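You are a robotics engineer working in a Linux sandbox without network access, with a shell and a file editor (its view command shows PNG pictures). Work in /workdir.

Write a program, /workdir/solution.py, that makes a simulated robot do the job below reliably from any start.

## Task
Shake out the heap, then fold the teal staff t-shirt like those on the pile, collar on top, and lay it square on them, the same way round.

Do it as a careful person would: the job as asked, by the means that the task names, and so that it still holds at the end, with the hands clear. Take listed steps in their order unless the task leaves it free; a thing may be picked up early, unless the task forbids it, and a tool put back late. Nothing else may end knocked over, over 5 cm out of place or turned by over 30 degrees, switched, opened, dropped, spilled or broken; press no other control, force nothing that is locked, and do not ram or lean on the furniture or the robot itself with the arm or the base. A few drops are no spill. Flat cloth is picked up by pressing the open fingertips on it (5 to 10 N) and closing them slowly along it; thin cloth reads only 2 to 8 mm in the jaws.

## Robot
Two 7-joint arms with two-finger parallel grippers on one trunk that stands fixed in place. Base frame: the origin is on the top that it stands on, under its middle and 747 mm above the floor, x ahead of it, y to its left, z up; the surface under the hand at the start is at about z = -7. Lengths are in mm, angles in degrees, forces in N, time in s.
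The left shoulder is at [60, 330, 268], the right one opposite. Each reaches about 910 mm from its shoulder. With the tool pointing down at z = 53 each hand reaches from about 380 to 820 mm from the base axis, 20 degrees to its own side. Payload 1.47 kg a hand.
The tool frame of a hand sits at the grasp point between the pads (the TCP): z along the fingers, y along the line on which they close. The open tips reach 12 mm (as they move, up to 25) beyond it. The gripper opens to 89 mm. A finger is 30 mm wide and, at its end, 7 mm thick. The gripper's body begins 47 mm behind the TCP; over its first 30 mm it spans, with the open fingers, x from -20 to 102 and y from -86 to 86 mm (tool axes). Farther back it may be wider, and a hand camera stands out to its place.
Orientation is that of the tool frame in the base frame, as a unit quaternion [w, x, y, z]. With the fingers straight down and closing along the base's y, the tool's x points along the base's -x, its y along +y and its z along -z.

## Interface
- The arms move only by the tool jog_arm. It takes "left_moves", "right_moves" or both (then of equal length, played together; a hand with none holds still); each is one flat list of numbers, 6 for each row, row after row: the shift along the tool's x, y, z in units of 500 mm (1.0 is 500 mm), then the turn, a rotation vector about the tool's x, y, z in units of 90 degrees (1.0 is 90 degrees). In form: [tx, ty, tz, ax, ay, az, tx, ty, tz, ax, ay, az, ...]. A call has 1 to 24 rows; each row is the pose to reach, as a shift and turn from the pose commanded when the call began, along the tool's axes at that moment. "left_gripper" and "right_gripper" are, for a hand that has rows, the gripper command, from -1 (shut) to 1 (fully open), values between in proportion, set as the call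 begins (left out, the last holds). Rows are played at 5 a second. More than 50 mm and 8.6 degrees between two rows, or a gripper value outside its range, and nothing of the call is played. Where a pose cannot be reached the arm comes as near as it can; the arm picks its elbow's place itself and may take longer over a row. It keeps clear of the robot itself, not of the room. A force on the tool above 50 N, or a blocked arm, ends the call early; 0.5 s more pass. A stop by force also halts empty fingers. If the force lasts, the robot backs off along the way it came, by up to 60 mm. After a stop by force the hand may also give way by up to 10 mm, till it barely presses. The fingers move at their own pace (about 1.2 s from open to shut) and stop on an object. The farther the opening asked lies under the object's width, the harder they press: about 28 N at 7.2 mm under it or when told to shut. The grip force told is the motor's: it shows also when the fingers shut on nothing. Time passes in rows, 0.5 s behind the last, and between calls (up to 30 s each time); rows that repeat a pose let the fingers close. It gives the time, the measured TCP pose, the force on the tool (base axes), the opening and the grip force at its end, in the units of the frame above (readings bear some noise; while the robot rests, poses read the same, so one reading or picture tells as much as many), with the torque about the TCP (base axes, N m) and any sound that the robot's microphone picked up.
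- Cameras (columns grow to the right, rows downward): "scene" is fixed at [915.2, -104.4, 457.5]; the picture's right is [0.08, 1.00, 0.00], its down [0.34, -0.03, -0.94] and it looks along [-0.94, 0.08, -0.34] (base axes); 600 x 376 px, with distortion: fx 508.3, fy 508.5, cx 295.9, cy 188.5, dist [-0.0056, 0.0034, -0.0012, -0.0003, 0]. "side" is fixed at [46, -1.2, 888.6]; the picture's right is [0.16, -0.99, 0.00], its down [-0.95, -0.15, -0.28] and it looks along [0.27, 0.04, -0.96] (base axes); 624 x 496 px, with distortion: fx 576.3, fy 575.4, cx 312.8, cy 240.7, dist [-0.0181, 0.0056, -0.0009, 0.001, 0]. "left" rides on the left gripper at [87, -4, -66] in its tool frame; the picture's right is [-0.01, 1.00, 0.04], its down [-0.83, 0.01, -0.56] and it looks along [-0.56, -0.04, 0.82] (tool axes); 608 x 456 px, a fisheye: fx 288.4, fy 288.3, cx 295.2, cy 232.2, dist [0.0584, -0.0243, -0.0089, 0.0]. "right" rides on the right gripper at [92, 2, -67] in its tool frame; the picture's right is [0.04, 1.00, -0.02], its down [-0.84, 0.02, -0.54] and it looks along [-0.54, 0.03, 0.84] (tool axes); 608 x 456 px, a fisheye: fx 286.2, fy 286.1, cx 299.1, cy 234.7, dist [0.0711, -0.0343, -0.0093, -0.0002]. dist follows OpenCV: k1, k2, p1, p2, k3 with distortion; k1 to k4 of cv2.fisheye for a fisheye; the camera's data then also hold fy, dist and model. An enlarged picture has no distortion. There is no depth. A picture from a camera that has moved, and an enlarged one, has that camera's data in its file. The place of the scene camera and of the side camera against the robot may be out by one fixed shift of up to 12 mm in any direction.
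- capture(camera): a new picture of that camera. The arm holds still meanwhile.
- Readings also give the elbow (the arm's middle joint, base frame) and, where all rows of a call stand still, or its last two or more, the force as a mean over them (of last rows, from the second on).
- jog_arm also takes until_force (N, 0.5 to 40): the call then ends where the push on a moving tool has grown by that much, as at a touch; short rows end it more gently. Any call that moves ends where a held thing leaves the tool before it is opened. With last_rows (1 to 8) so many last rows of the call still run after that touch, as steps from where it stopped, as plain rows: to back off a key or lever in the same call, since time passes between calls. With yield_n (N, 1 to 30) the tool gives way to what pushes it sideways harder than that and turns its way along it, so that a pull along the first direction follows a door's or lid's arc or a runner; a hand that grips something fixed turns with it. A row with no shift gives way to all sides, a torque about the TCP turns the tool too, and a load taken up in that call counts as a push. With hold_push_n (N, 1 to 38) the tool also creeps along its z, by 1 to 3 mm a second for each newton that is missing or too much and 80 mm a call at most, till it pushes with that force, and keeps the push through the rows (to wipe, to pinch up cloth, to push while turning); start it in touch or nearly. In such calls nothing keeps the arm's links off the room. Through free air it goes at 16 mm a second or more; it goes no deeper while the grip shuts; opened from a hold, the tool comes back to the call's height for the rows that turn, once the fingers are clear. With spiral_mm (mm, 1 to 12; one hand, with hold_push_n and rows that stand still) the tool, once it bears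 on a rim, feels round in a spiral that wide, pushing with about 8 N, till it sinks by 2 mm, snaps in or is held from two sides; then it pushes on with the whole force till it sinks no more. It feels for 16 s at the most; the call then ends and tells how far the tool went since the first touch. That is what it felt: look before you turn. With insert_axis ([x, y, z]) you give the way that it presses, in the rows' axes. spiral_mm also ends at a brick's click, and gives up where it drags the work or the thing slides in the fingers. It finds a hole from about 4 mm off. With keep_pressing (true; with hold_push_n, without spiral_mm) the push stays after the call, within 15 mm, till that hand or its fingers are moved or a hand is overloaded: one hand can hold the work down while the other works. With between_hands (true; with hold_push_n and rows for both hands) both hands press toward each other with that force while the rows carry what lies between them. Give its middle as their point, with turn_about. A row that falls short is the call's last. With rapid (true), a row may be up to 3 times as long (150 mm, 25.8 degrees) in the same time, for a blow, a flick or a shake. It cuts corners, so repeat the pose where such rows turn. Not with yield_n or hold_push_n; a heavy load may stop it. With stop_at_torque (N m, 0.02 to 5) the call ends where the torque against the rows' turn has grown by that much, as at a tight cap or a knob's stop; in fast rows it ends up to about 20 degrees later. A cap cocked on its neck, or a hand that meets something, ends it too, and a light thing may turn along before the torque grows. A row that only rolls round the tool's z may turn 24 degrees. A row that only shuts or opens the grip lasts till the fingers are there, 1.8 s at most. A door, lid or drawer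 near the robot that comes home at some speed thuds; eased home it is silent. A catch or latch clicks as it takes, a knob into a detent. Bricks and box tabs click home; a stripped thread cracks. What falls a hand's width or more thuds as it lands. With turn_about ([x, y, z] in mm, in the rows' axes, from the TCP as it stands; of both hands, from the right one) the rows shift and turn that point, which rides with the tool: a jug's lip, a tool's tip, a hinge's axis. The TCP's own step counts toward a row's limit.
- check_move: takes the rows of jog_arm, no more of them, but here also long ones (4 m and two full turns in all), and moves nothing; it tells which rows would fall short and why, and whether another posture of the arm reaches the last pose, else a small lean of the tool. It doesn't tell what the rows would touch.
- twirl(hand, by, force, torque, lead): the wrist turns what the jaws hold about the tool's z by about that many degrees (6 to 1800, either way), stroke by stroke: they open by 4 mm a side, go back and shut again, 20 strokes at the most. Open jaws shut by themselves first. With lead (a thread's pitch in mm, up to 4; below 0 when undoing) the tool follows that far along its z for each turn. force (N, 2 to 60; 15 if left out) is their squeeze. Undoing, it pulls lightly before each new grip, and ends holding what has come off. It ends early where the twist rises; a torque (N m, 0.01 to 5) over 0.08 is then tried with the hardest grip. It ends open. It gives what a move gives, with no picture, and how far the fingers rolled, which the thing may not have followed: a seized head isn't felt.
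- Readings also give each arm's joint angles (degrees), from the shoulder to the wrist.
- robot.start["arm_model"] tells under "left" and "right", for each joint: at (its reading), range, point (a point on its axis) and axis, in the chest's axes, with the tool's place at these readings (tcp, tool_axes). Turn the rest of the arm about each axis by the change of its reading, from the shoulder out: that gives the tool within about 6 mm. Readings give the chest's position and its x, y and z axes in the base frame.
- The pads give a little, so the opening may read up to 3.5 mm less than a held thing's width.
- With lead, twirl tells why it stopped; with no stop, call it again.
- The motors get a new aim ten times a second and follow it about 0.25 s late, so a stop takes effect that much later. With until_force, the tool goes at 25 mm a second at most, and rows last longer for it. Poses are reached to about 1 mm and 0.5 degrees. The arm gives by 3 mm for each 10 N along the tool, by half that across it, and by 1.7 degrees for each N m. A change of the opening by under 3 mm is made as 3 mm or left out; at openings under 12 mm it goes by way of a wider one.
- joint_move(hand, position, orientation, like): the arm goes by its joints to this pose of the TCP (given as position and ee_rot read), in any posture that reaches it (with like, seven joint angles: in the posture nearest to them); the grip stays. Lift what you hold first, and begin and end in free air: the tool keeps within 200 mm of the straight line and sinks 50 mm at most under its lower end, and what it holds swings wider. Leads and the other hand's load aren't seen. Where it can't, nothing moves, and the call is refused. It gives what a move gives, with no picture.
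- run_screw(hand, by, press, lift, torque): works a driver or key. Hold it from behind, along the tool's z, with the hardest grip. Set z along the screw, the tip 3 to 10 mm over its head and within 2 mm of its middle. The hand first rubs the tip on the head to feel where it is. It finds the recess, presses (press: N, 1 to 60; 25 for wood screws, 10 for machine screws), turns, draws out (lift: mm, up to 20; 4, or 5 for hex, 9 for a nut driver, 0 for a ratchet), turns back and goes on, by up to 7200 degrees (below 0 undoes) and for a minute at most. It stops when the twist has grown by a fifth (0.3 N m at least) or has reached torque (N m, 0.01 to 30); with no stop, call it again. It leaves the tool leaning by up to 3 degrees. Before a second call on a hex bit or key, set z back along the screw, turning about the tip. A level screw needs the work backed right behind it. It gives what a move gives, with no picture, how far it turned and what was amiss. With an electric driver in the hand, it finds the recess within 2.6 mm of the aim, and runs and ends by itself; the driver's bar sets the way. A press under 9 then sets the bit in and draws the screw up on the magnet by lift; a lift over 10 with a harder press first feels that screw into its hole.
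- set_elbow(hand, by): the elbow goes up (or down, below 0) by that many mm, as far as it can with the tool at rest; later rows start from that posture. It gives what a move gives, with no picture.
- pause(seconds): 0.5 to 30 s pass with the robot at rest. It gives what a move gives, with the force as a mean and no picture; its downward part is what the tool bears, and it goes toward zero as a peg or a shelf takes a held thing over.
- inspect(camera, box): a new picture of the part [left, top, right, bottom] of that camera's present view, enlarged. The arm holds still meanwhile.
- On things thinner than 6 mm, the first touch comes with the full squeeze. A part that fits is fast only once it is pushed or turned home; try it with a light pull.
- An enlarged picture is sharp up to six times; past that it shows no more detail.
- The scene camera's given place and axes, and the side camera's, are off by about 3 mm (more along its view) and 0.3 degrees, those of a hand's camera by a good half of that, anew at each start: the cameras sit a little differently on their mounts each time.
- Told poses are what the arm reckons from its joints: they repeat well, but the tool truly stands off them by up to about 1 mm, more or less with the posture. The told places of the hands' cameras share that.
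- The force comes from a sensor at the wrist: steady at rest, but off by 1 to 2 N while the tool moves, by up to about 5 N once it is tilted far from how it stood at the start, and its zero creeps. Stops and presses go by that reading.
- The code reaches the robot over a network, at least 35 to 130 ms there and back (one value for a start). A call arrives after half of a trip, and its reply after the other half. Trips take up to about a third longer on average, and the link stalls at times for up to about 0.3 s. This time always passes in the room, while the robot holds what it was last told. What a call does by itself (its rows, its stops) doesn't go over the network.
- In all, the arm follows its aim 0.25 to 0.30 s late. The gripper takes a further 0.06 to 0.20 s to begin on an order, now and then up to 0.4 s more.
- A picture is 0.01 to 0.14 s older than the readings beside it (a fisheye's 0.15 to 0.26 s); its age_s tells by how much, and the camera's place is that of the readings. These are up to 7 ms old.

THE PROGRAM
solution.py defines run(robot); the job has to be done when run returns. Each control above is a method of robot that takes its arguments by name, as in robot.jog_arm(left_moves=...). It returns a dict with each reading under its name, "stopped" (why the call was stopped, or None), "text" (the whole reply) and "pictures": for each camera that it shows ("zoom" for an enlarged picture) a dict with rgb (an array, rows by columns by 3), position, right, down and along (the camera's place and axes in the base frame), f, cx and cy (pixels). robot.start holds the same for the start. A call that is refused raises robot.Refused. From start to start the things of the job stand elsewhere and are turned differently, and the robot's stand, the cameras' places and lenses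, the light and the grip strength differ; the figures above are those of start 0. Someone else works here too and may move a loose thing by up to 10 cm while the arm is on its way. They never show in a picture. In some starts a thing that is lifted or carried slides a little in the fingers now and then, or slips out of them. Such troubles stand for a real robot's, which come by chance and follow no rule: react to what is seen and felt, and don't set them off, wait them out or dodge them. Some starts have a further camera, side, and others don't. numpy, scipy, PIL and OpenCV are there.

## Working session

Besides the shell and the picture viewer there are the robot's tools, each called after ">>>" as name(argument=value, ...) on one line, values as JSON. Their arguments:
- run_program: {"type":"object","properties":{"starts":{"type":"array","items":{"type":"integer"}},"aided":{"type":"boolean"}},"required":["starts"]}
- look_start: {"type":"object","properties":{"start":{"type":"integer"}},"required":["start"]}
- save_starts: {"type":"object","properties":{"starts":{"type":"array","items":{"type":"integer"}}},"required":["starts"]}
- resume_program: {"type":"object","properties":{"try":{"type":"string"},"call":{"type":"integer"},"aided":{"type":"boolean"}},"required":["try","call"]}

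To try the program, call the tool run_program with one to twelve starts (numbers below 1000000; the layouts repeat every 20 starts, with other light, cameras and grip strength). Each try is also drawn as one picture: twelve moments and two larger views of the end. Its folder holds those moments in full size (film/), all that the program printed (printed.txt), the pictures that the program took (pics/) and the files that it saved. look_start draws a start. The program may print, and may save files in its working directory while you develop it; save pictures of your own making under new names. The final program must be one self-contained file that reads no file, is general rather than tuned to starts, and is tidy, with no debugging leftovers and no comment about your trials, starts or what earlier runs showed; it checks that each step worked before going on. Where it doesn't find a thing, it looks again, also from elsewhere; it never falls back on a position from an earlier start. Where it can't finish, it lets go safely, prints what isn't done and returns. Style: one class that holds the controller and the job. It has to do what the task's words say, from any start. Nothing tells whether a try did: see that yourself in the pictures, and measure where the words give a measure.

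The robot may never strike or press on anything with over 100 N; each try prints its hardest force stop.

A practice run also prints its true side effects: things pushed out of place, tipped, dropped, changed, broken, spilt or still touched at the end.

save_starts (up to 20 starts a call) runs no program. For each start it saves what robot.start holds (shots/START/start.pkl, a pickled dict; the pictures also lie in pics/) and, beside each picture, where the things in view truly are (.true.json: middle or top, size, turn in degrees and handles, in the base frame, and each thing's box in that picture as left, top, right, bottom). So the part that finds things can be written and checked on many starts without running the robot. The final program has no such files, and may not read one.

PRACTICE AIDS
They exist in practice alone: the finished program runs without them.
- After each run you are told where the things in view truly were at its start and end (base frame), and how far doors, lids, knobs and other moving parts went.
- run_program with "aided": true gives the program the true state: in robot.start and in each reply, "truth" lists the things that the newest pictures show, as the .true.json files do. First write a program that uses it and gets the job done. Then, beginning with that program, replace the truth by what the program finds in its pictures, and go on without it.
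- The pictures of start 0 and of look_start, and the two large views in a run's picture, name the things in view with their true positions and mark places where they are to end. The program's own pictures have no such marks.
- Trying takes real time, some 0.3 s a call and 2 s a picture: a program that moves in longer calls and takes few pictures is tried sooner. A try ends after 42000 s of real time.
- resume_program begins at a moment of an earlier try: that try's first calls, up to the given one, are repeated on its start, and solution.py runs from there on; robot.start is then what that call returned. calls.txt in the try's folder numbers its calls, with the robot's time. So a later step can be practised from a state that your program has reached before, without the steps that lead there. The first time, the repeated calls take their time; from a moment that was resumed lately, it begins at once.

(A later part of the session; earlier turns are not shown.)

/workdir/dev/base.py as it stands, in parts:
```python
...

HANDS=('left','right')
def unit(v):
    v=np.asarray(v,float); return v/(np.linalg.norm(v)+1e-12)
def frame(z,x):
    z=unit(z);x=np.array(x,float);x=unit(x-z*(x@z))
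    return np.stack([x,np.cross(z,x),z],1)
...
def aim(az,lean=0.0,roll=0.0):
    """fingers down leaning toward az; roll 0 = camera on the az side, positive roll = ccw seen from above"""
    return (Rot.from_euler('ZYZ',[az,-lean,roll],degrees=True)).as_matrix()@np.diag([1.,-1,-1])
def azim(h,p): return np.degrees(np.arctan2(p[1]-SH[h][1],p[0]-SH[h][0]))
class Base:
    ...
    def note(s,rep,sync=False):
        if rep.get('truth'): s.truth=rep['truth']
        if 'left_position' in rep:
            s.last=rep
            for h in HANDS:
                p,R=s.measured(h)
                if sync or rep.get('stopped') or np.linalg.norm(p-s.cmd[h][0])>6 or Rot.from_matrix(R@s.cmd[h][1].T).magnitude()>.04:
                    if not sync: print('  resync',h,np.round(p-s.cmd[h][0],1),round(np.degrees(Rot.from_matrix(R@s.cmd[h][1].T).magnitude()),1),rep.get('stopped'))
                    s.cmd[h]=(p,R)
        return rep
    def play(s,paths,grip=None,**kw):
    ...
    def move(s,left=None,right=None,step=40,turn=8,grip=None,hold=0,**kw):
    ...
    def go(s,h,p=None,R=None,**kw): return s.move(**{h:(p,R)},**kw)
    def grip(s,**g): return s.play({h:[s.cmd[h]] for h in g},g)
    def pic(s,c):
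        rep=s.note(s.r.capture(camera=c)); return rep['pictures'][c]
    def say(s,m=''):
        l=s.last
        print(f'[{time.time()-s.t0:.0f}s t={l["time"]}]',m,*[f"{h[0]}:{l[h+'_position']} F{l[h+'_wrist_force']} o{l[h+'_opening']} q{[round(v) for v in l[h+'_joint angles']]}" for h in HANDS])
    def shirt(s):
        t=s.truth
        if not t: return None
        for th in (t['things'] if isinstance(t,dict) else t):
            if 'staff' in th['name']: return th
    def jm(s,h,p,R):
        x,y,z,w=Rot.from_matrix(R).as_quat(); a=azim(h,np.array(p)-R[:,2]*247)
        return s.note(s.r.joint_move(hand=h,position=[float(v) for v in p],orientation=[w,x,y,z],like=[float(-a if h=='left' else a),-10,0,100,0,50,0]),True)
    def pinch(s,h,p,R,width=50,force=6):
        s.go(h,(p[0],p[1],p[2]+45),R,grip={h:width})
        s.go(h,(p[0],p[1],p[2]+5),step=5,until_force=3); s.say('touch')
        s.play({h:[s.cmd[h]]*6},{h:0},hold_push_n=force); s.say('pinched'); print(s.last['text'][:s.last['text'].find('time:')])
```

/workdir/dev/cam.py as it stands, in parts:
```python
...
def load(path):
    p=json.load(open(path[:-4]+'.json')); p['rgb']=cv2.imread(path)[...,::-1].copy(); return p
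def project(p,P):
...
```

>>> run_program(starts=[0,7,9,12], aided=true)

```text
start 0: the program ran to its end; ended at 28 s after 15 calls; force stops 0; side effects: staff tee is still touched; picture: runs/004_start0/film.png
truly, at the start (base frame, mm): teal staff t-shirt middle [278.0, -43.0, 32.0], its own corners (two of the hem, then the upper outer ends) [[282.0, 49.0, -5.0], [319.0, -49.0, -5.0], [163.0, 23.0, 7.0], [355.0, 30.0, -6.0]], the middle of its top edge [271.0, -162.0, -2.0], 13% lying open; folded teal t-shirt middle [374.0, -372.0, 29.0]; folded teal t-shirt middle [379.0, -379.0, 11.0]; shirt board middle [378.0, -377.0, -3.0], turned 76.0 degrees
truly, at the end (base frame, mm): teal staff t-shirt middle [405.0, -15.0, 561.0], its own corners (two of the hem, then the upper outer ends) [[418.0, 43.0, 221.0], [355.0, -55.0, 440.0], [389.0, 4.0, 916.0], [345.0, -75.0, 286.0]], the middle of its top edge [418.0, 65.0, 604.0], 7% lying open; folded teal t-shirt middle [374.0, -372.0, 29.0]; folded teal t-shirt middle [379.0, -379.0, 11.0]
Mon Jan  4 14:26:14 2027
[6s t=8.1] home l:[479.9, 250.2, 450.3] F[0.5, 0.0, 0.0] o88.8 q[24, -33, -7, 124, -16, 57, 22] r:[480.0, -300.6, 450.6] F[-0.1, -0.1, 0.2] o88.8 q[18, -35, -8, 125, -12, 56, 13]
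  resync left [-0.4 -0.1 22.8] 0.3 stopped in row 6 (left hand): the force on the tool changed by as much as was asked; the commanded pose now lies on the row's line, as far along as the tool got
  resync right [-0.2  0.4 -0.5] 0.3 stopped in row 6 (left hand): the force on the tool changed by as much as was asked; the commanded pose now lies on the row's line, as far along as the tool got
[43s t=14.6] touch l:[179.9, 12.9, 20.8] F[-0.1, 1.1, 2.9] o49.9 q[45, 3, 23, 156, -2, 22, 41] r:[479.8, -300.2, 450.1] F[-0.1, 0.1, -0.3] o88.8 q[18, -35, -8, 125, -12, 56, 13]
[105s t=18.4] pinched l:[179.7, 12.4, 22.5] F[0.2, -0.8, 5.1] o3.6 q[45, 2, 23, 156, -3, 21, 41] r:[479.8, -300.2, 450.1] F[-0.2, 0.0, -0.1] o88.8 q[18, -35, -8, 125, -12, 56, 13]

[196s t=25.0] high l:[376.5, 17.3, 939.5] F[0.5, 0.4, -1.1] o3.6 q[38, -8, 6, 52, 2, 45, -1] r:[449.5, -542.7, 450.2] F[-0.2, -0.2, 0.2] o88.8 q[48, -56, -79, 113, 36, 73, -5]
{'name': 'teal staff t-shirt', 'centre': [408.0, -10.0, 560.0], 'corners': [[445.0, 98.0, 676.0], [384.0, 79.0, 544.0], [332.0, -78.0, 277.0], [491.0, -73.0, 354.0]], 'top_z': 967.0, 'own_corners': [[433.0, 48.0, 220.0], [356.0, -42.0, 439.0], [390.0, 4.0, 916.0], [340.0, -58.0, 284.0]], 'lies_open': 0.08, 'neck': [428.0, 69.0, 606.0]}
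  resync right [-13.1 -11.1   6.2] 2.0 None
[229s t=27.8]  l:[376.6, 17.0, 939.3] F[0.2, 0.3, -1.2] o3.6 q[38, -8, 6, 52, 2, 45, 0] r:[706.9, -304.1, 306.2] F[0.0, 0.0, -0.1] o88.8 q[150, -84, -105, 21, 16, 107, 0]
{'name': 'teal staff t-shirt', 'centre': [405.0, -15.0, 561.0], 'corners': [[438.0, 96.0, 674.0], [373.0, 71.0, 543.0], [339.0, -95.0, 279.0], [489.0, -72.0, 354.0]], 'top_z': 967.0, 'own_corners': [[417.0, 43.0, 221.0], [354.0, -55.0, 440.0], [389.0, 4.0, 916.0], [344.0, -75.0, 286.0]], 'lies_open': 0.07, 'neck': [418.0, 65.0, 604.0]}
Mon Jan  4 14:30:08 2027

start 7: the program ran to its end; ended at 30 s after 15 calls; force stops 0; side effects: staff tee is still touched; picture: runs/004_start7/film.png
truly, at the start (base frame, mm): teal staff t-shirt middle [248.0, 117.0, 42.0], its own corners (two of the hem, then the upper outer ends) [[252.0, 23.0, 2.0], [230.0, 128.0, 0.0], [369.0, 31.0, 10.0], [186.0, 51.0, -1.0]], the middle of its top edge [285.0, 224.0, 3.0], 12% lying open; folded teal t-shirt middle [362.0, -194.0, 34.0]; folded teal t-shirt middle [368.0, -200.0, 15.0]; shirt board middle [366.0, -198.0, 2.0], turned 87.0 degrees
truly, at the end (base frame, mm): teal staff t-shirt middle [410.0, 166.0, 527.0], its own corners (two of the hem, then the upper outer ends) [[327.0, 172.0, 176.0], [449.0, 144.0, 392.0], [392.0, 166.0, 968.0], [443.0, 110.0, 265.0]], the middle of its top edge [318.0, 157.0, 599.0], 8% lying open; folded teal t-shirt middle [362.0, -194.0, 34.0]
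Mon Jan  4 14:26:05 2027
[5s t=7.1] home l:[479.7, 249.7, 449.7] F[0.4, -0.3, -0.1] o88.8 q[25, -33, -7, 124, -16, 57, 22] r:[479.9, -300.4, 450.1] F[0.1, -0.2, 0.1] o88.8 q[18, -35, -8, 125, -12, 57, 13]
  resync left [ 0.5  1.5 23.4] 0.4 stopped in row 6 (left hand): the force on the tool changed by as much as was asked; the commanded pose now lies on the row's line, as far along as the tool got
  resync right [ 0.2  0.4 -0.1] 0.2 stopped in row 6 (left hand): the force on the tool changed by as much as was asked; the commanded pose now lies on the row's line, as far along as the tool got
[33s t=12.9] touch l:[353.2, 44.1, 26.4] F[0.1, -0.4, 1.8] o50.0 q[41, 12, 3, 141, -1, 27, 10] r:[480.1, -300.0, 450.0] F[0.0, -0.3, 0.1] o88.8 q[18, -35, -8, 125, -12, 57, 13]
[133s t=19.5] pinched l:[353.0, 43.9, 27.1] F[0.4, -0.5, 6.0] o4.1 q[41, 12, 3, 142, -2, 27, 10] r:[480.1, -300.0, 450.0] F[0.1, -0.3, 0.2] o88.8 q[18, -35, -8, 125, -12, 57, 13]

[219s t=26.1] high l:[376.4, 177.1, 937.7] F[-0.7, 0.5, -1.8] o4.1 q[34, -24, -3, 66, -7, 48, 3] r:[450.5, -383.0, 450.0] F[-0.1, 0.8, 0.3] o88.8 q[40, -62, -59, 140, 43, 50, -5]
{'name': 'teal staff t-shirt', 'centre': [419.0, 168.0, 527.0], 'corners': [[367.0, 234.0, 226.0], [303.0, 134.0, 671.0], [466.0, 94.0, 313.0], [532.0, 233.0, 362.0]], 'top_z': 968.0, 'own_corners': [[341.0, 166.0, 174.0], [467.0, 152.0, 394.0], [393.0, 166.0, 968.0], [472.0, 115.0, 266.0]], 'lies_open': 0.08, 'neck': [328.0, 145.0, 596.0]}
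[251s t=29.3]  l:[376.4, 176.9, 937.6] F[-0.4, 0.2, -2.1] o4.1 q[34, -24, -3, 66, -7, 48, 3] r:[719.6, -132.7, 300.3] F[-0.3, 1.5, 0.2] o88.8 q[152, -78, -108, 49, 22, 82, -5]
{'name': 'teal staff t-shirt', 'centre': [410.0, 166.0, 527.0], 'corners': [[367.0, 239.0, 260.0], [293.0, 150.0, 674.0], [433.0, 87.0, 324.0], [528.0, 214.0, 360.0]], 'top_z': 968.0, 'own_corners': [[327.0, 172.0, 176.0], [449.0, 145.0, 392.0], [392.0, 166.0, 968.0], [443.0, 111.0, 265.0]], 'lies_open': 0.08, 'neck': [318.0, 157.0, 598.0]}
Mon Jan  4 14:30:21 2027

start 9: the program ran to its end; ended at 27 s after 15 calls; force stops 0; side effects: staff tee is still touched; picture: runs/004_start9/film.png
truly, at the start (base frame, mm): teal staff t-shirt middle [240.0, -63.0, 42.0], its own corners (two of the hem, then the upper outer ends) [[251.0, -156.0, 2.0], [222.0, -53.0, 0.0], [368.0, -139.0, 10.0], [183.0, -133.0, -1.0]], the middle of its top edge [268.0, 48.0, 3.0], 12% lying open; folded teal t-shirt middle [389.0, -449.0, 34.0]; folded teal t-shirt middle [396.0, -454.0, 15.0]; shirt board middle [394.0, -453.0, 2.0], turned 95.0 degrees
truly, at the end (base frame, mm): teal staff t-shirt middle [404.0, -25.0, 524.0], its own corners (two of the hem, then the upper outer ends) [[336.0, 10.0, 176.0], [444.0, -63.0, 395.0], [393.0, -21.0, 963.0], [397.0, -88.0, 260.0]], the middle of its top edge [330.0, 25.0, 593.0], 8% lying open; folded teal t-shirt middle [389.0, -449.0, 34.0]; folded teal t-shirt middle [396.0, -454.0, 15.0]
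Mon Jan  4 14:26:05 2027
[6s t=7.8] home l:[480.2, 250.2, 449.8] F[0.5, -0.2, 0.0] o88.8 q[24, -33, -7, 124, -16, 58, 22] r:[480.1, -300.3, 449.4] F[0.6, 0.3, -0.3] o88.8 q[18, -35, -8, 125, -12, 56, 13]
  resync left [ 1.3 -0.6 23.2] 0.4 stopped in row 6 (left hand): the force on the tool changed by as much as was asked; the commanded pose now lies on the row's line, as far along as the tool got
  resync right [ 0.1 -0.1  0.1] 0.1 stopped in row 6 (left hand): the force on the tool changed by as much as was asked; the commanded pose now lies on the row's line, as far along as the tool got
[37s t=14.1] touch l:[352.1, -129.4, 26.2] F[0.6, -0.1, 1.1] o49.9 q[47, 31, 12, 111, -10, 39, 34] r:[480.2, -300.4, 449.5] F[0.7, 0.4, 0.1] o88.8 q[18, -35, -8, 125, -12, 56, 13]
[97s t=17.9] pinched l:[352.7, -129.9, 27.2] F[0.8, -0.1, 5.6] o3.2 q[46, 31, 12, 111, -10, 39, 34] r:[480.2, -300.4, 449.5] F[0.8, 0.2, -0.2] o88.8 q[18, -35, -8, 125, -12, 56, 13]

[185s t=24.4] high l:[381.7, 0.2, 937.0] F[0.8, 0.0, -0.8] o3.2 q[41, -5, 4, 50, 2, 45, -1] r:[449.6, -562.7, 449.9] F[0.8, 1.7, 1.2] o88.8 q[50, -56, -82, 109, 36, 76, -4]
{'name': 'teal staff t-shirt', 'centre': [411.0, -24.0, 525.0], 'corners': [[416.0, 64.0, 242.0], [303.0, 23.0, 668.0], [406.0, -106.0, 285.0], [532.0, -71.0, 302.0]], 'top_z': 964.0, 'own_corners': [[344.0, 19.0, 175.0], [452.0, -70.0, 397.0], [394.0, -21.0, 964.0], [413.0, -90.0, 259.0]], 'lies_open': 0.08, 'neck': [330.0, 20.0, 592.0]}
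  resync right [-18.4 -16.5   8.8] 3.1 None
[216s t=27.3]  l:[381.2, 0.4, 936.6] F[0.6, 0.3, -1.8] o3.2 q[41, -5, 4, 51, 2, 45, -1] r:[701.6, -329.5, 308.8] F[0.4, 1.1, 1.5] o88.8 q[148, -84, -105, 22, 16, 108, 0]
{'name': 'teal staff t-shirt', 'centre': [404.0, -25.0, 524.0], 'corners': [[502.0, 10.0, 326.0], [306.0, 35.0, 669.0], [348.0, -83.0, 350.0], [516.0, -74.0, 299.0]], 'top_z': 963.0, 'own_corners': [[335.0, 10.0, 176.0], [444.0, -63.0, 395.0], [393.0, -21.0, 963.0], [397.0, -89.0, 260.0]], 'lies_open': 0.08, 'neck': [330.0, 25.0, 593.0]}
Mon Jan  4 14:29:46 2027

start 12: the program ran to its end; ended at 29 s after 15 calls; force stops 0; side effects: staff tee is still touched; picture: runs/004_start12/film.png
truly, at the start (base frame, mm): teal staff t-shirt middle [224.0, 148.0, 42.0], its own corners (two of the hem, then the upper outer ends) [[238.0, 55.0, 2.0], [205.0, 158.0, 0.0], [354.0, 76.0, 10.0], [169.0, 76.0, -1.0]], the middle of its top edge [249.0, 259.0, 3.0], 12% lying open; folded teal t-shirt middle [372.0, -193.0, 34.0]; folded teal t-shirt middle [379.0, -198.0, 15.0]; shirt board middle [377.0, -197.0, 2.0], turned 97.0 degrees
truly, at the end (base frame, mm): teal staff t-shirt middle [415.0, 198.0, 531.0], its own corners (two of the hem, then the upper outer ends) [[323.0, 247.0, 192.0], [472.0, 223.0, 396.0], [391.0, 200.0, 965.0], [444.0, 135.0, 279.0]], the middle of its top edge [321.0, 192.0, 603.0], 9% lying open; folded teal t-shirt middle [372.0, -193.0, 34.0]
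Mon Jan  4 14:26:55 2027
[6s t=6.9] home l:[480.0, 249.8, 450.2] F[-0.1, 0.2, 0.0] o88.8 q[24, -33, -7, 124, -16, 57, 22] r:[480.3, -300.4, 450.0] F[0.0, -0.2, -0.2] o88.8 q[18, -35, -9, 125, -12, 56, 14]
  resync left [ 0.4  0.5 24. ] 0.3 stopped in row 5 (left hand): the force on the tool changed by as much as was asked; the commanded pose now lies on the row's line, as far along as the tool got
  resync right [-0.4  0.5  0.3] 0.1 stopped in row 5 (left hand): the force on the tool changed by as much as was asked; the commanded pose now lies on the row's line, as far along as the tool got
[36s t=12.6] touch l:[336.9, 86.2, 27.0] F[-0.2, -0.1, 1.8] o49.9 q[41, 6, 1, 150, 0, 24, 12] r:[479.9, -299.9, 450.3] F[-0.4, -0.1, -0.3] o88.8 q[18, -35, -9, 125, -12, 57, 13]
[152s t=19.2] pinched l:[337.2, 85.6, 27.8] F[-0.4, 0.8, 6.5] o3.9 q[41, 6, 1, 150, 0, 24, 13] r:[479.9, -299.9, 450.3] F[-0.5, 0.0, -0.1] o88.8 q[18, -35, -9, 125, -12, 57, 13]

[239s t=25.7] high l:[376.7, 210.1, 939.1] F[-0.6, -0.1, -0.6] o3.7 q[33, -25, -4, 67, -11, 49, 5] r:[450.4, -352.1, 449.7] F[0.3, -0.1, -0.3] o88.8 q[42, -64, -56, 144, 44, 44, -4]
{'name': 'teal staff t-shirt', 'centre': [426.0, 196.0, 532.0], 'corners': [[350.0, 284.0, 242.0], [300.0, 194.0, 676.0], [476.0, 110.0, 276.0], [547.0, 235.0, 361.0]], 'top_z': 965.0, 'own_corners': [[350.0, 270.0, 192.0], [487.0, 211.0, 398.0], [392.0, 200.0, 965.0], [449.0, 121.0, 282.0]], 'lies_open': 0.1, 'neck': [329.0, 197.0, 601.0]}
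[268s t=28.5]  l:[377.2, 209.6, 938.3] F[-0.1, -0.1, -1.1] o3.7 q[33, -26, -4, 67, -11, 48, 5] r:[720.6, -102.9, 298.5] F[0.2, -0.6, -0.5] o88.8 q[154, -78, -108, 49, 22, 80, -6]
{'name': 'teal staff t-shirt', 'centre': [415.0, 198.0, 531.0], 'corners': [[321.0, 262.0, 242.0], [294.0, 189.0, 678.0], [470.0, 127.0, 274.0], [526.0, 255.0, 358.0]], 'top_z': 965.0, 'own_corners': [[322.0, 247.0, 192.0], [472.0, 223.0, 396.0], [391.0, 200.0, 965.0], [442.0, 134.0, 279.0]], 'lies_open': 0.09, 'neck': [321.0, 193.0, 603.0]}
Mon Jan  4 14:31:29 2027
```

```bash
cd /workdir; ls runs/004_start0/pics | grep png | tr '\n' ' '; cat > dev/wall.py <<'EOF'
import sys; sys.path.insert(0,'/workdir/dev')
from cam import *
def wall(p,c,half=250,z0=0,z1=1000,s=1.5):
    d=np.array(c[:2],float)-np.array(p['position'][:2]); d/=np.linalg.norm(d); r=np.array([d[1],-d[0]])
    Z,U=np.meshgrid(np.arange(z1,z0,-s),np.arange(-half,half,s),indexing='ij')
    uv=project(p,np.stack([c[0]+U*r[0],c[1]+U*r[1],Z],-1)).astype(np.float32)
    return cv2.remap(p['rgb'],uv[...,0],uv[...,1],cv2.INTER_CUBIC)
def bright(im,g=.65): return (255*(im/255.)**g).astype(np.uint8)
EOF
python3 - <<'EOF'
import sys,glob; sys.path.insert(0,'dev')
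from wall import *
ims=[]
for s,c in ((0,(405,-15)),(7,(410,166)),(9,(404,-25)),(12,(415,198))):
    for f in sorted(glob.glob(f'runs/004_start{s}/pics/*_right.png'))[1:]: ims.append(bright(wall(load(f),c,170,100,1000,1.4)))
cv2.imwrite('v/a.jpg',np.hstack(ims)[...,::-1])
EOF
```

```text
000_left.png 000_right.png 000_scene.png 000_side.png 004_left.png 013_right.png 014_scene.png 016_right.png 017_scene.png 018_left.png 
```

View /workdir/v/a.jpg

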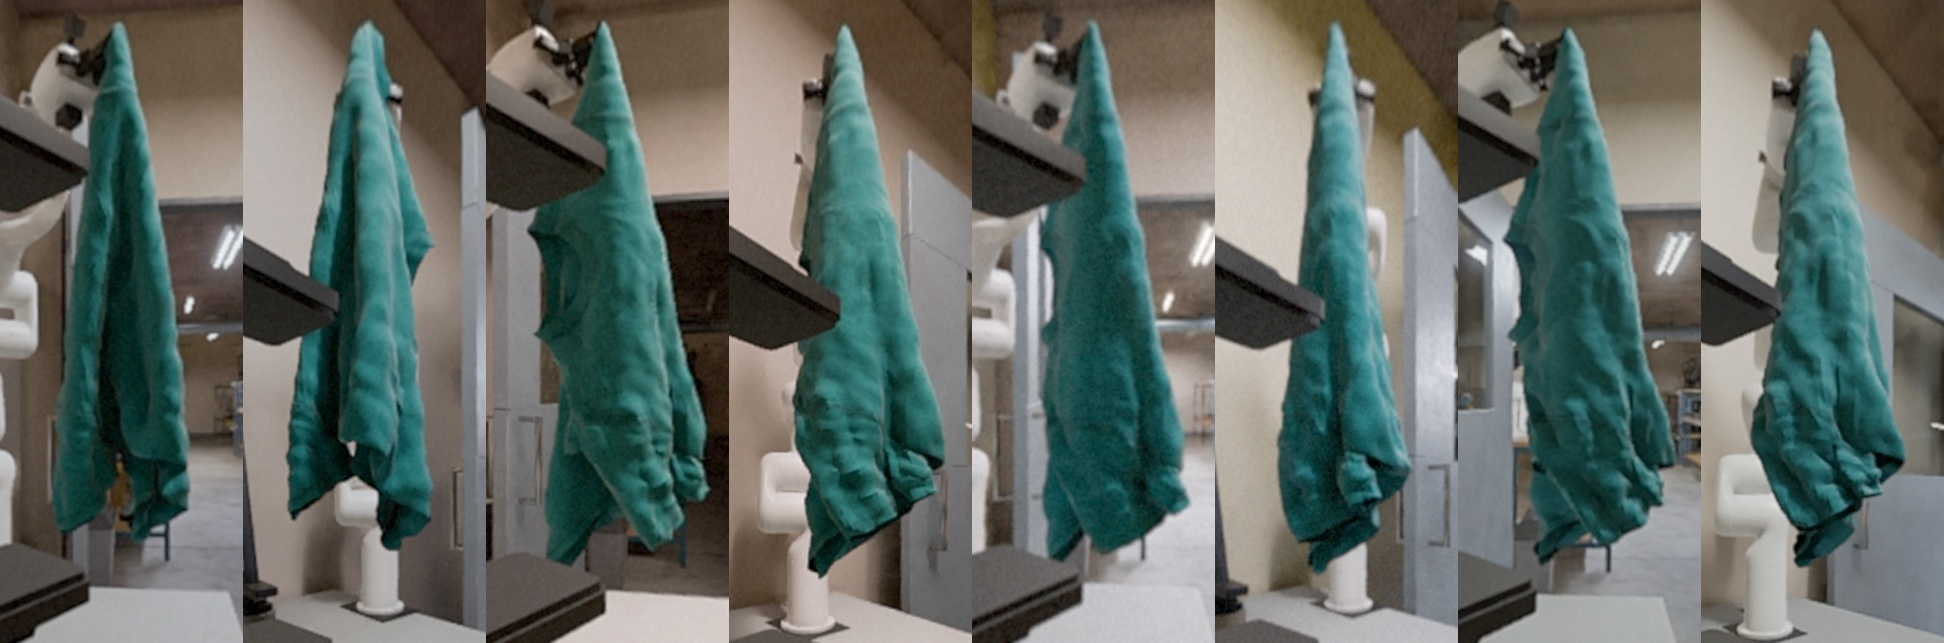

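```bash
cd /workdir
python3 - <<'EOF'
import pickle
ids={round(pickle.load(open(f'shots/{i}/start.pkl','rb'))['left_position'][1]):i for i in range(20)}
print(ids)
s=open('dev/base.py').read()
s=s.replace("HANDS=('left','right')","HANDS=('left','right')\nIDS=%r\nLOG=open('log.txt','w',buffering=1)\ndef print(*a): LOG.write(' '.join(map(str,a))+'\\n')"%ids)
s=s.replace("if not sync: print(","if not sync and not rep.get('stopped'): print(")
s=s.replace("            s.last=rep\n","            s.last=rep\n            if rep.get('stopped'): print('  STOP',rep['stopped'][:90])\n")
s=s.replace('''{l[h+'_position']} F''','''{[round(v) for v in l[h+'_position']]} F''')
s=s.replace("; print(s.last['text'][:s.last['text'].find('time:')])","")
s+='''    def kp(s):
        T=s.shirt(); K=np.array(T['own_corners']+[T['neck']]); print('   H,H,S,S,N',K.astype(int).tolist(),T['lies_open'],T['top_z']); return K
    def shake(s,hands,d,n=3):
        d=np.array(d,float)
        return s.play({h:[(s.cmd[h][0]+d*k,s.cmd[h][1]) for k in [1,1,0,0]*n] for h in hands},rapid=True)
'''
open('dev/base.py','w').write(s)
EOF
cat > dev/e3.py <<'EOF'
def air(s,h,t,up=28,deep=12):
    az=azim(h,t); R=aim(az,90); d=R[:,2]; p=t+[0,0,up]
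    s.move(**{h:[(p-d*130,R),(p-d*80,R),(p-d*45,R),(p-d*15,R),(p+d*deep,R)]},step=48); s.pic(h); s.kp(); s.grip(**{h:0}); s.say('air')
def run(robot):
    s=Base(robot); print(time.ctime())
    n=IDS[min(IDS,key=lambda k:abs(k-robot.start['left_position'][1]))]
    V={7:1,0:1,9:2,12:2,15:2,18:3,19:3,8:3}[n]
    pile=[t for t in (s.truth['things'] if isinstance(s.truth,dict) else s.truth) if 'folded' in t['name']][0]
    yr=max(c[1] for c in pile['corners'])+30
    T=s.shirt(); c=np.array(T['centre']); t=np.array(T['own_corners'][2]); zt=T['own_corners'][3][2]-1
    s.jm('left',(480,250,450),aim(0,34)); s.jm('right',(480,-300,450),aim(0,34)); s.say('home')
    d=unit((c-t)[:2]); p=np.r_[t[:2]+d*20,zt]; a=(np.degrees(np.arctan2(d[1],d[0]))+90)%180-90
    s.go('left',(p[0],p[1],200),aim(a))
    s.pinch('left',p,aim(a))
    top=np.array([400,120,940]); az=azim('left',top)
    s.move(left=[((c[0]+30,c[1]+30,300),None),(top,aim(az,90))],right=((330,-230,560),aim(70,115)),step=48); s.say('high')
    s.shake(['left'],(0,0,-140)); s.say('shaken'); s.note(robot.pause(seconds=1))
    s.pic('right'); K=s.kp()
    air(s,'right',K[3] if V==1 else K[0])
    span={1:700,2:770,3:440}[V]
    if V==3:
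        top=np.array([400,-20,940])
        s.move(left=((400,330,650),aim(0,90)),right=((400,0,650),aim(40,90)),step=48); s.grip(left=89)
        s.move(left=((330,330,560),aim(-70,115)),right=(top,aim(azim('right',top),90)),step=48)
        s.shake(['right'],(0,0,-140)); s.say('shaken'); s.note(robot.pause(seconds=1))
        s.pic('left'); K=s.kp()
        air(s,'left',K[1],20,5)
    yl=yr+30+span; yq=yr+30
    if V==1: yl-=110; yq-=110
    s.move(left=((560,yl-40,680),aim(-20,70)),right=((560,yq,680),aim(20,70)),step=48); s.say('two')
    for k in range(5):
        s.go('left',s.cmd['left'][0]+[0,20,0]); s.say('stretch')
        if s.last['right_wrist_force'][1]-s.last['left_wrist_force'][1]>7: break
    yl=s.cmd['left'][0][1]-10
    s.shake(HANDS,(0,0,-140),2); s.say('shaken')
    for cam in ('left','right','scene'): s.pic(cam)
    s.kp()
    s.move(left=[((720,yl,600),None),((720,yl,200),aim(-10,45)),((600,yl,120),None)],right=[((720,yq,600),None),((720,yq,200),aim(10,45)),((600,yq,120),None)],step=48); s.say('edge')
    s.move(left=[((230,yl,100),aim(0,0)),((200,yl,40),None)],right=[((230,yq,100),aim(0,0)),((200,yq,40 if V>1 else 90),None)],step=35); s.say('dragged')
    s.grip(left=89,right=89)
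    s.move(left=[((230,yl,200),None),((480,yr+400,500),aim(0,34))],right=[((230,yq,200),None),((480,yr+50,500),aim(0,34))],step=48)
    for cam in ('left','right','scene','side'): s.pic(cam)
    robot.inspect(camera='left',box=[130,50,480,400])
    s.kp(); s.say('end'); s.note(robot.pause(seconds=2)); s.say(); print(time.ctime())
EOF
cat dev/base.py dev/e3.py > solution.py
```

```text
{96: 0, 391: 1, 386: 17, 421: 3, 371: 8, 451: 5, 383: 6, 368: 7, 56: 9, 329: 10, 503: 11, 381: 12, 520: 13, 388: 14, 437: 15, 501: 16, 512: 18, 138: 19}
```

>>> run_program(starts=[0,7,9,12,15,18,19,8], aided=true)

```text
start 0: the program crashed; ended at 53 s after 32 calls; force stops 1, the hardest at 471 N; side effects: staff tee on the floor; pressed on wallx- with the arm or base; picture: runs/005_start0/film.png
truly, at the start (base frame, mm): teal staff t-shirt middle [278.0, -43.0, 32.0], its own corners (two of the hem, then the upper outer ends) [[282.0, 49.0, -5.0], [319.0, -49.0, -5.0], [163.0, 23.0, 7.0], [355.0, 30.0, -6.0]], the middle of its top edge [271.0, -162.0, -2.0], 13% lying open; folded teal t-shirt middle [374.0, -372.0, 29.0]; folded teal t-shirt middle [379.0, -379.0, 11.0]; shirt board middle [378.0, -377.0, -3.0], turned 76.0 degrees
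truly, at the end (base frame, mm): folded teal t-shirt middle [374.0, -372.0, 29.0]; folded teal t-shirt middle [379.0, -379.0, 11.0]; shirt board middle [378.0, -377.0, -3.0], turned 76.0 degrees; orange plug middle [283.0, -653.0, 4.0], turned 93.0 degrees; blue plug middle [257.0, -672.0, 4.0], turned 93.0 degrees; green plug middle [271.0, -689.0, 4.0], turned 93.0 degrees
Traceback (most recent call last):
  File "solution.py", line 134, in run
    s.kp(); s.say('end'); s.note(robot.pause(seconds=2)); s.say(); print(time.ctime())
    ~~~~^^
  File "solution.py", line 87, in kp
    T=s.shirt(); K=np.array(T['own_corners']+[T['neck']]); print('   H,H,S,S,N',K.astype(int).tolist(),T['lies_open'],T['top_z']); return K
                            ~^^^^^^^^^^^^^^^
TypeError: 'NoneType' object is not subscriptable

start 7: the program ran to its end; ended at 56 s after 30 calls; force stops 0; side effects: pressed on wallx- with the arm or base; picture: runs/005_start7/film.png
truly, at the start (base frame, mm): teal staff t-shirt middle [248.0, 117.0, 42.0], its own corners (two of the hem, then the upper outer ends) [[252.0, 23.0, 2.0], [230.0, 128.0, 0.0], [369.0, 31.0, 10.0], [186.0, 51.0, -1.0]], the middle of its top edge [285.0, 224.0, 3.0], 12% lying open; folded teal t-shirt middle [362.0, -194.0, 34.0]; folded teal t-shirt middle [368.0, -200.0, 15.0]; shirt board middle [366.0, -198.0, 2.0], turned 87.0 degrees
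truly, at the end (base frame, mm): teal staff t-shirt middle [403.0, 175.0, 22.0], its own corners (two of the hem, then the upper outer ends) [[521.0, -12.0, 7.0], [506.0, 426.0, 0.0], [357.0, 482.0, -1.0], [442.0, -79.0, 69.0]], the middle of its top edge [320.0, 143.0, 0.0], 31% lying open; folded teal t-shirt middle [362.0, -194.0, 34.0]; folded teal t-shirt middle [368.0, -200.0, 15.0]; shirt board middle [366.0, -198.0, 2.0], turned 87.0 degrees

start 9: the program crashed; ended at 55 s after 32 calls; force stops 1, the hardest at 726 N; side effects: staff tee on the floor; picture: runs/005_start9/film.png
truly, at the start (base frame, mm): teal staff t-shirt middle [240.0, -63.0, 42.0], its own corners (two of the hem, then the upper outer ends) [[251.0, -156.0, 2.0], [222.0, -53.0, 0.0], [368.0, -139.0, 10.0], [183.0, -133.0, -1.0]], the middle of its top edge [268.0, 48.0, 3.0], 12% lying open; folded teal t-shirt middle [389.0, -449.0, 34.0]; folded teal t-shirt middle [396.0, -454.0, 15.0]; shirt board middle [394.0, -453.0, 2.0], turned 95.0 degrees
truly, at the end (base frame, mm): folded teal t-shirt middle [389.0, -449.0, 34.0]; folded teal t-shirt middle [396.0, -454.0, 15.0]; shirt board middle [394.0, -453.0, 2.0], turned 95.0 degrees; orange plug middle [258.0, -648.0, 9.0], turned 92.0 degrees; blue plug middle [232.0, -667.0, 9.0], turned 92.0 degrees
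Traceback (most recent call last):
  File "solution.py", line 134, in run
    s.kp(); s.say('end'); s.note(robot.pause(seconds=2)); s.say(); print(time.ctime())
    ~~~~^^
  File "solution.py", line 87, in kp
    T=s.shirt(); K=np.array(T['own_corners']+[T['neck']]); print('   H,H,S,S,N',K.astype(int).tolist(),T['lies_open'],T['top_z']); return K
                            ~^^^^^^^^^^^^^^^
TypeError: 'NoneType' object is not subscriptable

start 12: the program ran to its end; ended at 62 s after 33 calls; force stops 1, the hardest at 570 N; side effects: staff tee on the floor; picture: runs/005_start12/film.png
truly, at the start (base frame, mm): teal staff t-shirt middle [224.0, 148.0, 42.0], its own corners (two of the hem, then the upper outer ends) [[238.0, 55.0, 2.0], [205.0, 158.0, 0.0], [354.0, 76.0, 10.0], [169.0, 76.0, -1.0]], the middle of its top edge [249.0, 259.0, 3.0], 12% lying open; folded teal t-shirt middle [372.0, -193.0, 34.0]; folded teal t-shirt middle [379.0, -198.0, 15.0]; shirt board middle [377.0, -197.0, 2.0], turned 97.0 degrees
truly, at the end (base frame, mm):

start 15: the program ran to its end; ended at 61 s after 33 calls; force stops 1, the hardest at 719 N; side effects: staff tee on the floor; picture: runs/005_start15/film.png
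truly, at the start (base frame, mm): teal staff t-shirt middle [236.0, 153.0, 43.0], its own corners (two of the hem, then the upper outer ends) [[249.0, 61.0, 2.0], [217.0, 163.0, 0.0], [366.0, 81.0, 10.0], [181.0, 82.0, 0.0]], the middle of its top edge [261.0, 265.0, 3.0], 12% lying open; folded teal t-shirt middle [382.0, -198.0, 35.0]; folded teal t-shirt middle [388.0, -203.0, 16.0]; shirt board middle [387.0, -202.0, 3.0], turned 89.0 degrees
truly, at the end (base frame, mm):

start 18: the program ran to its end; ended at 80 s after 43 calls; force stops 0; side effects: none; picture: runs/005_start18/film.png
truly, at the start (base frame, mm): teal staff t-shirt middle [235.0, 106.0, 36.0], its own corners (two of the hem, then the upper outer ends) [[243.0, 12.0, -4.0], [216.0, 116.0, -6.0], [360.0, 26.0, 4.0], [175.0, 37.0, -6.0]], the middle of its top edge [266.0, 215.0, -3.0], 12% lying open; folded teal t-shirt middle [347.0, -244.0, 29.0]; folded teal t-shirt middle [353.0, -250.0, 10.0]; shirt board middle [351.0, -248.0, -3.0], turned 89.0 degrees
truly, at the end (base frame, mm): teal staff t-shirt middle [460.0, -21.0, 42.0], its own corners (two of the hem, then the upper outer ends) [[401.0, -93.0, 129.0], [333.0, -7.0, 10.0], [563.0, 74.0, -6.0], [418.0, 49.0, -6.0]], the middle of its top edge [472.0, -45.0, -6.0], 13% lying open

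start 19: the program crashed; ended at 78 s after 42 calls; force stops 0; side effects: staff tee on the floor; store door was changed; picture: runs/005_start19/film.png
truly, at the start (base frame, mm): teal staff t-shirt middle [241.0, 3.0, 38.0], its own corners (two of the hem, then the upper outer ends) [[246.0, -90.0, -2.0], [223.0, 14.0, -4.0], [364.0, -80.0, 6.0], [180.0, -64.0, -5.0]], the middle of its top edge [275.0, 112.0, -1.0], 12% lying open; folded teal t-shirt middle [351.0, -296.0, 30.0]; folded teal t-shirt middle [357.0, -302.0, 11.0]; shirt board middle [355.0, -300.0, -2.0], turned 90.0 degrees
truly, at the end (base frame, mm): folded teal t-shirt middle [351.0, -296.0, 30.0]; folded teal t-shirt middle [357.0, -302.0, 11.0]; shirt board middle [355.0, -300.0, -2.0], turned 90.0 degrees
Traceback (most recent call last):
  File "solution.py", line 134, in run
    s.kp(); s.say('end'); s.note(robot.pause(seconds=2)); s.say(); print(time.ctime())
    ~~~~^^
  File "solution.py", line 87, in kp
    T=s.shirt(); K=np.array(T['own_corners']+[T['neck']]); print('   H,H,S,S,N',K.astype(int).tolist(),T['lies_open'],T['top_z']); return K
                            ~^^^^^^^^^^^^^^^
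TypeError: 'NoneType' object is not subscriptable

start 8: the program crashed; ended at 48 s after 22 calls; force stops 0; side effects: pressed on store back1 with the arm or base; picture: runs/005_start8/film.png
truly, at the start (base frame, mm): teal staff t-shirt middle [195.0, 172.0, 42.0], its own corners (two of the hem, then the upper outer ends) [[209.0, 80.0, 1.0], [176.0, 182.0, -1.0], [325.0, 101.0, 10.0], [140.0, 100.0, -1.0]], the middle of its top edge [219.0, 284.0, 2.0], 12% lying open; folded teal t-shirt middle [351.0, -177.0, 34.0]; folded teal t-shirt middle [358.0, -182.0, 15.0]; shirt board middle [356.0, -180.0, 2.0], turned 94.0 degrees
truly, at the end (base frame, mm): teal staff t-shirt middle [434.0, 90.0, 40.0], its own corners (two of the hem, then the upper outer ends) [[437.0, 200.0, -1.0], [476.0, 93.0, 1.0], [352.0, -18.0, -1.0], [521.0, 119.0, -1.0]], the middle of its top edge [393.0, 8.0, 11.0], 13% lying open; folded teal t-shirt middle [351.0, -177.0, 34.0]; folded teal t-shirt middle [358.0, -182.0, 15.0]; shirt board middle [356.0, -180.0, 2.0], turned 94.0 degrees
Traceback (most recent call last):
  File "solution.py", line 117, in run
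    air(s,'left',K[1],20,5)
    ~~~^^^^^^^^^^^^^^^^^^^^
  File "solution.py", line 93, in air
    s.move(**{h:[(p-d*130,R),(p-d*80,R),(p-d*45,R),(p-d*15,R),(p+d*deep,R)]},step=48); s.pic(h); s.kp(); s.grip(**{h:0}); s.say('air')
    ~~~~~~^^^^^^^^^^^^^^^^^^^^^^^^^^^^^^^^^^^^^^^^^^^^^^^^^^^^^^^^^^^^^^^^^^^^^^^^^^^
  File "solution.py", line 66, in move
    return s.play(paths,grip,**kw)
           ~~~~~~^^^^^^^^^^^^^^^^^
  File "solution.py", line 49, in play
    rep=s.note(s.r.jog_arm(**a,**kw))
               ~~~~~~~~~~~^^^^^^^^^^
Refused: row 1 steps farther than a row can; nothing moved
```

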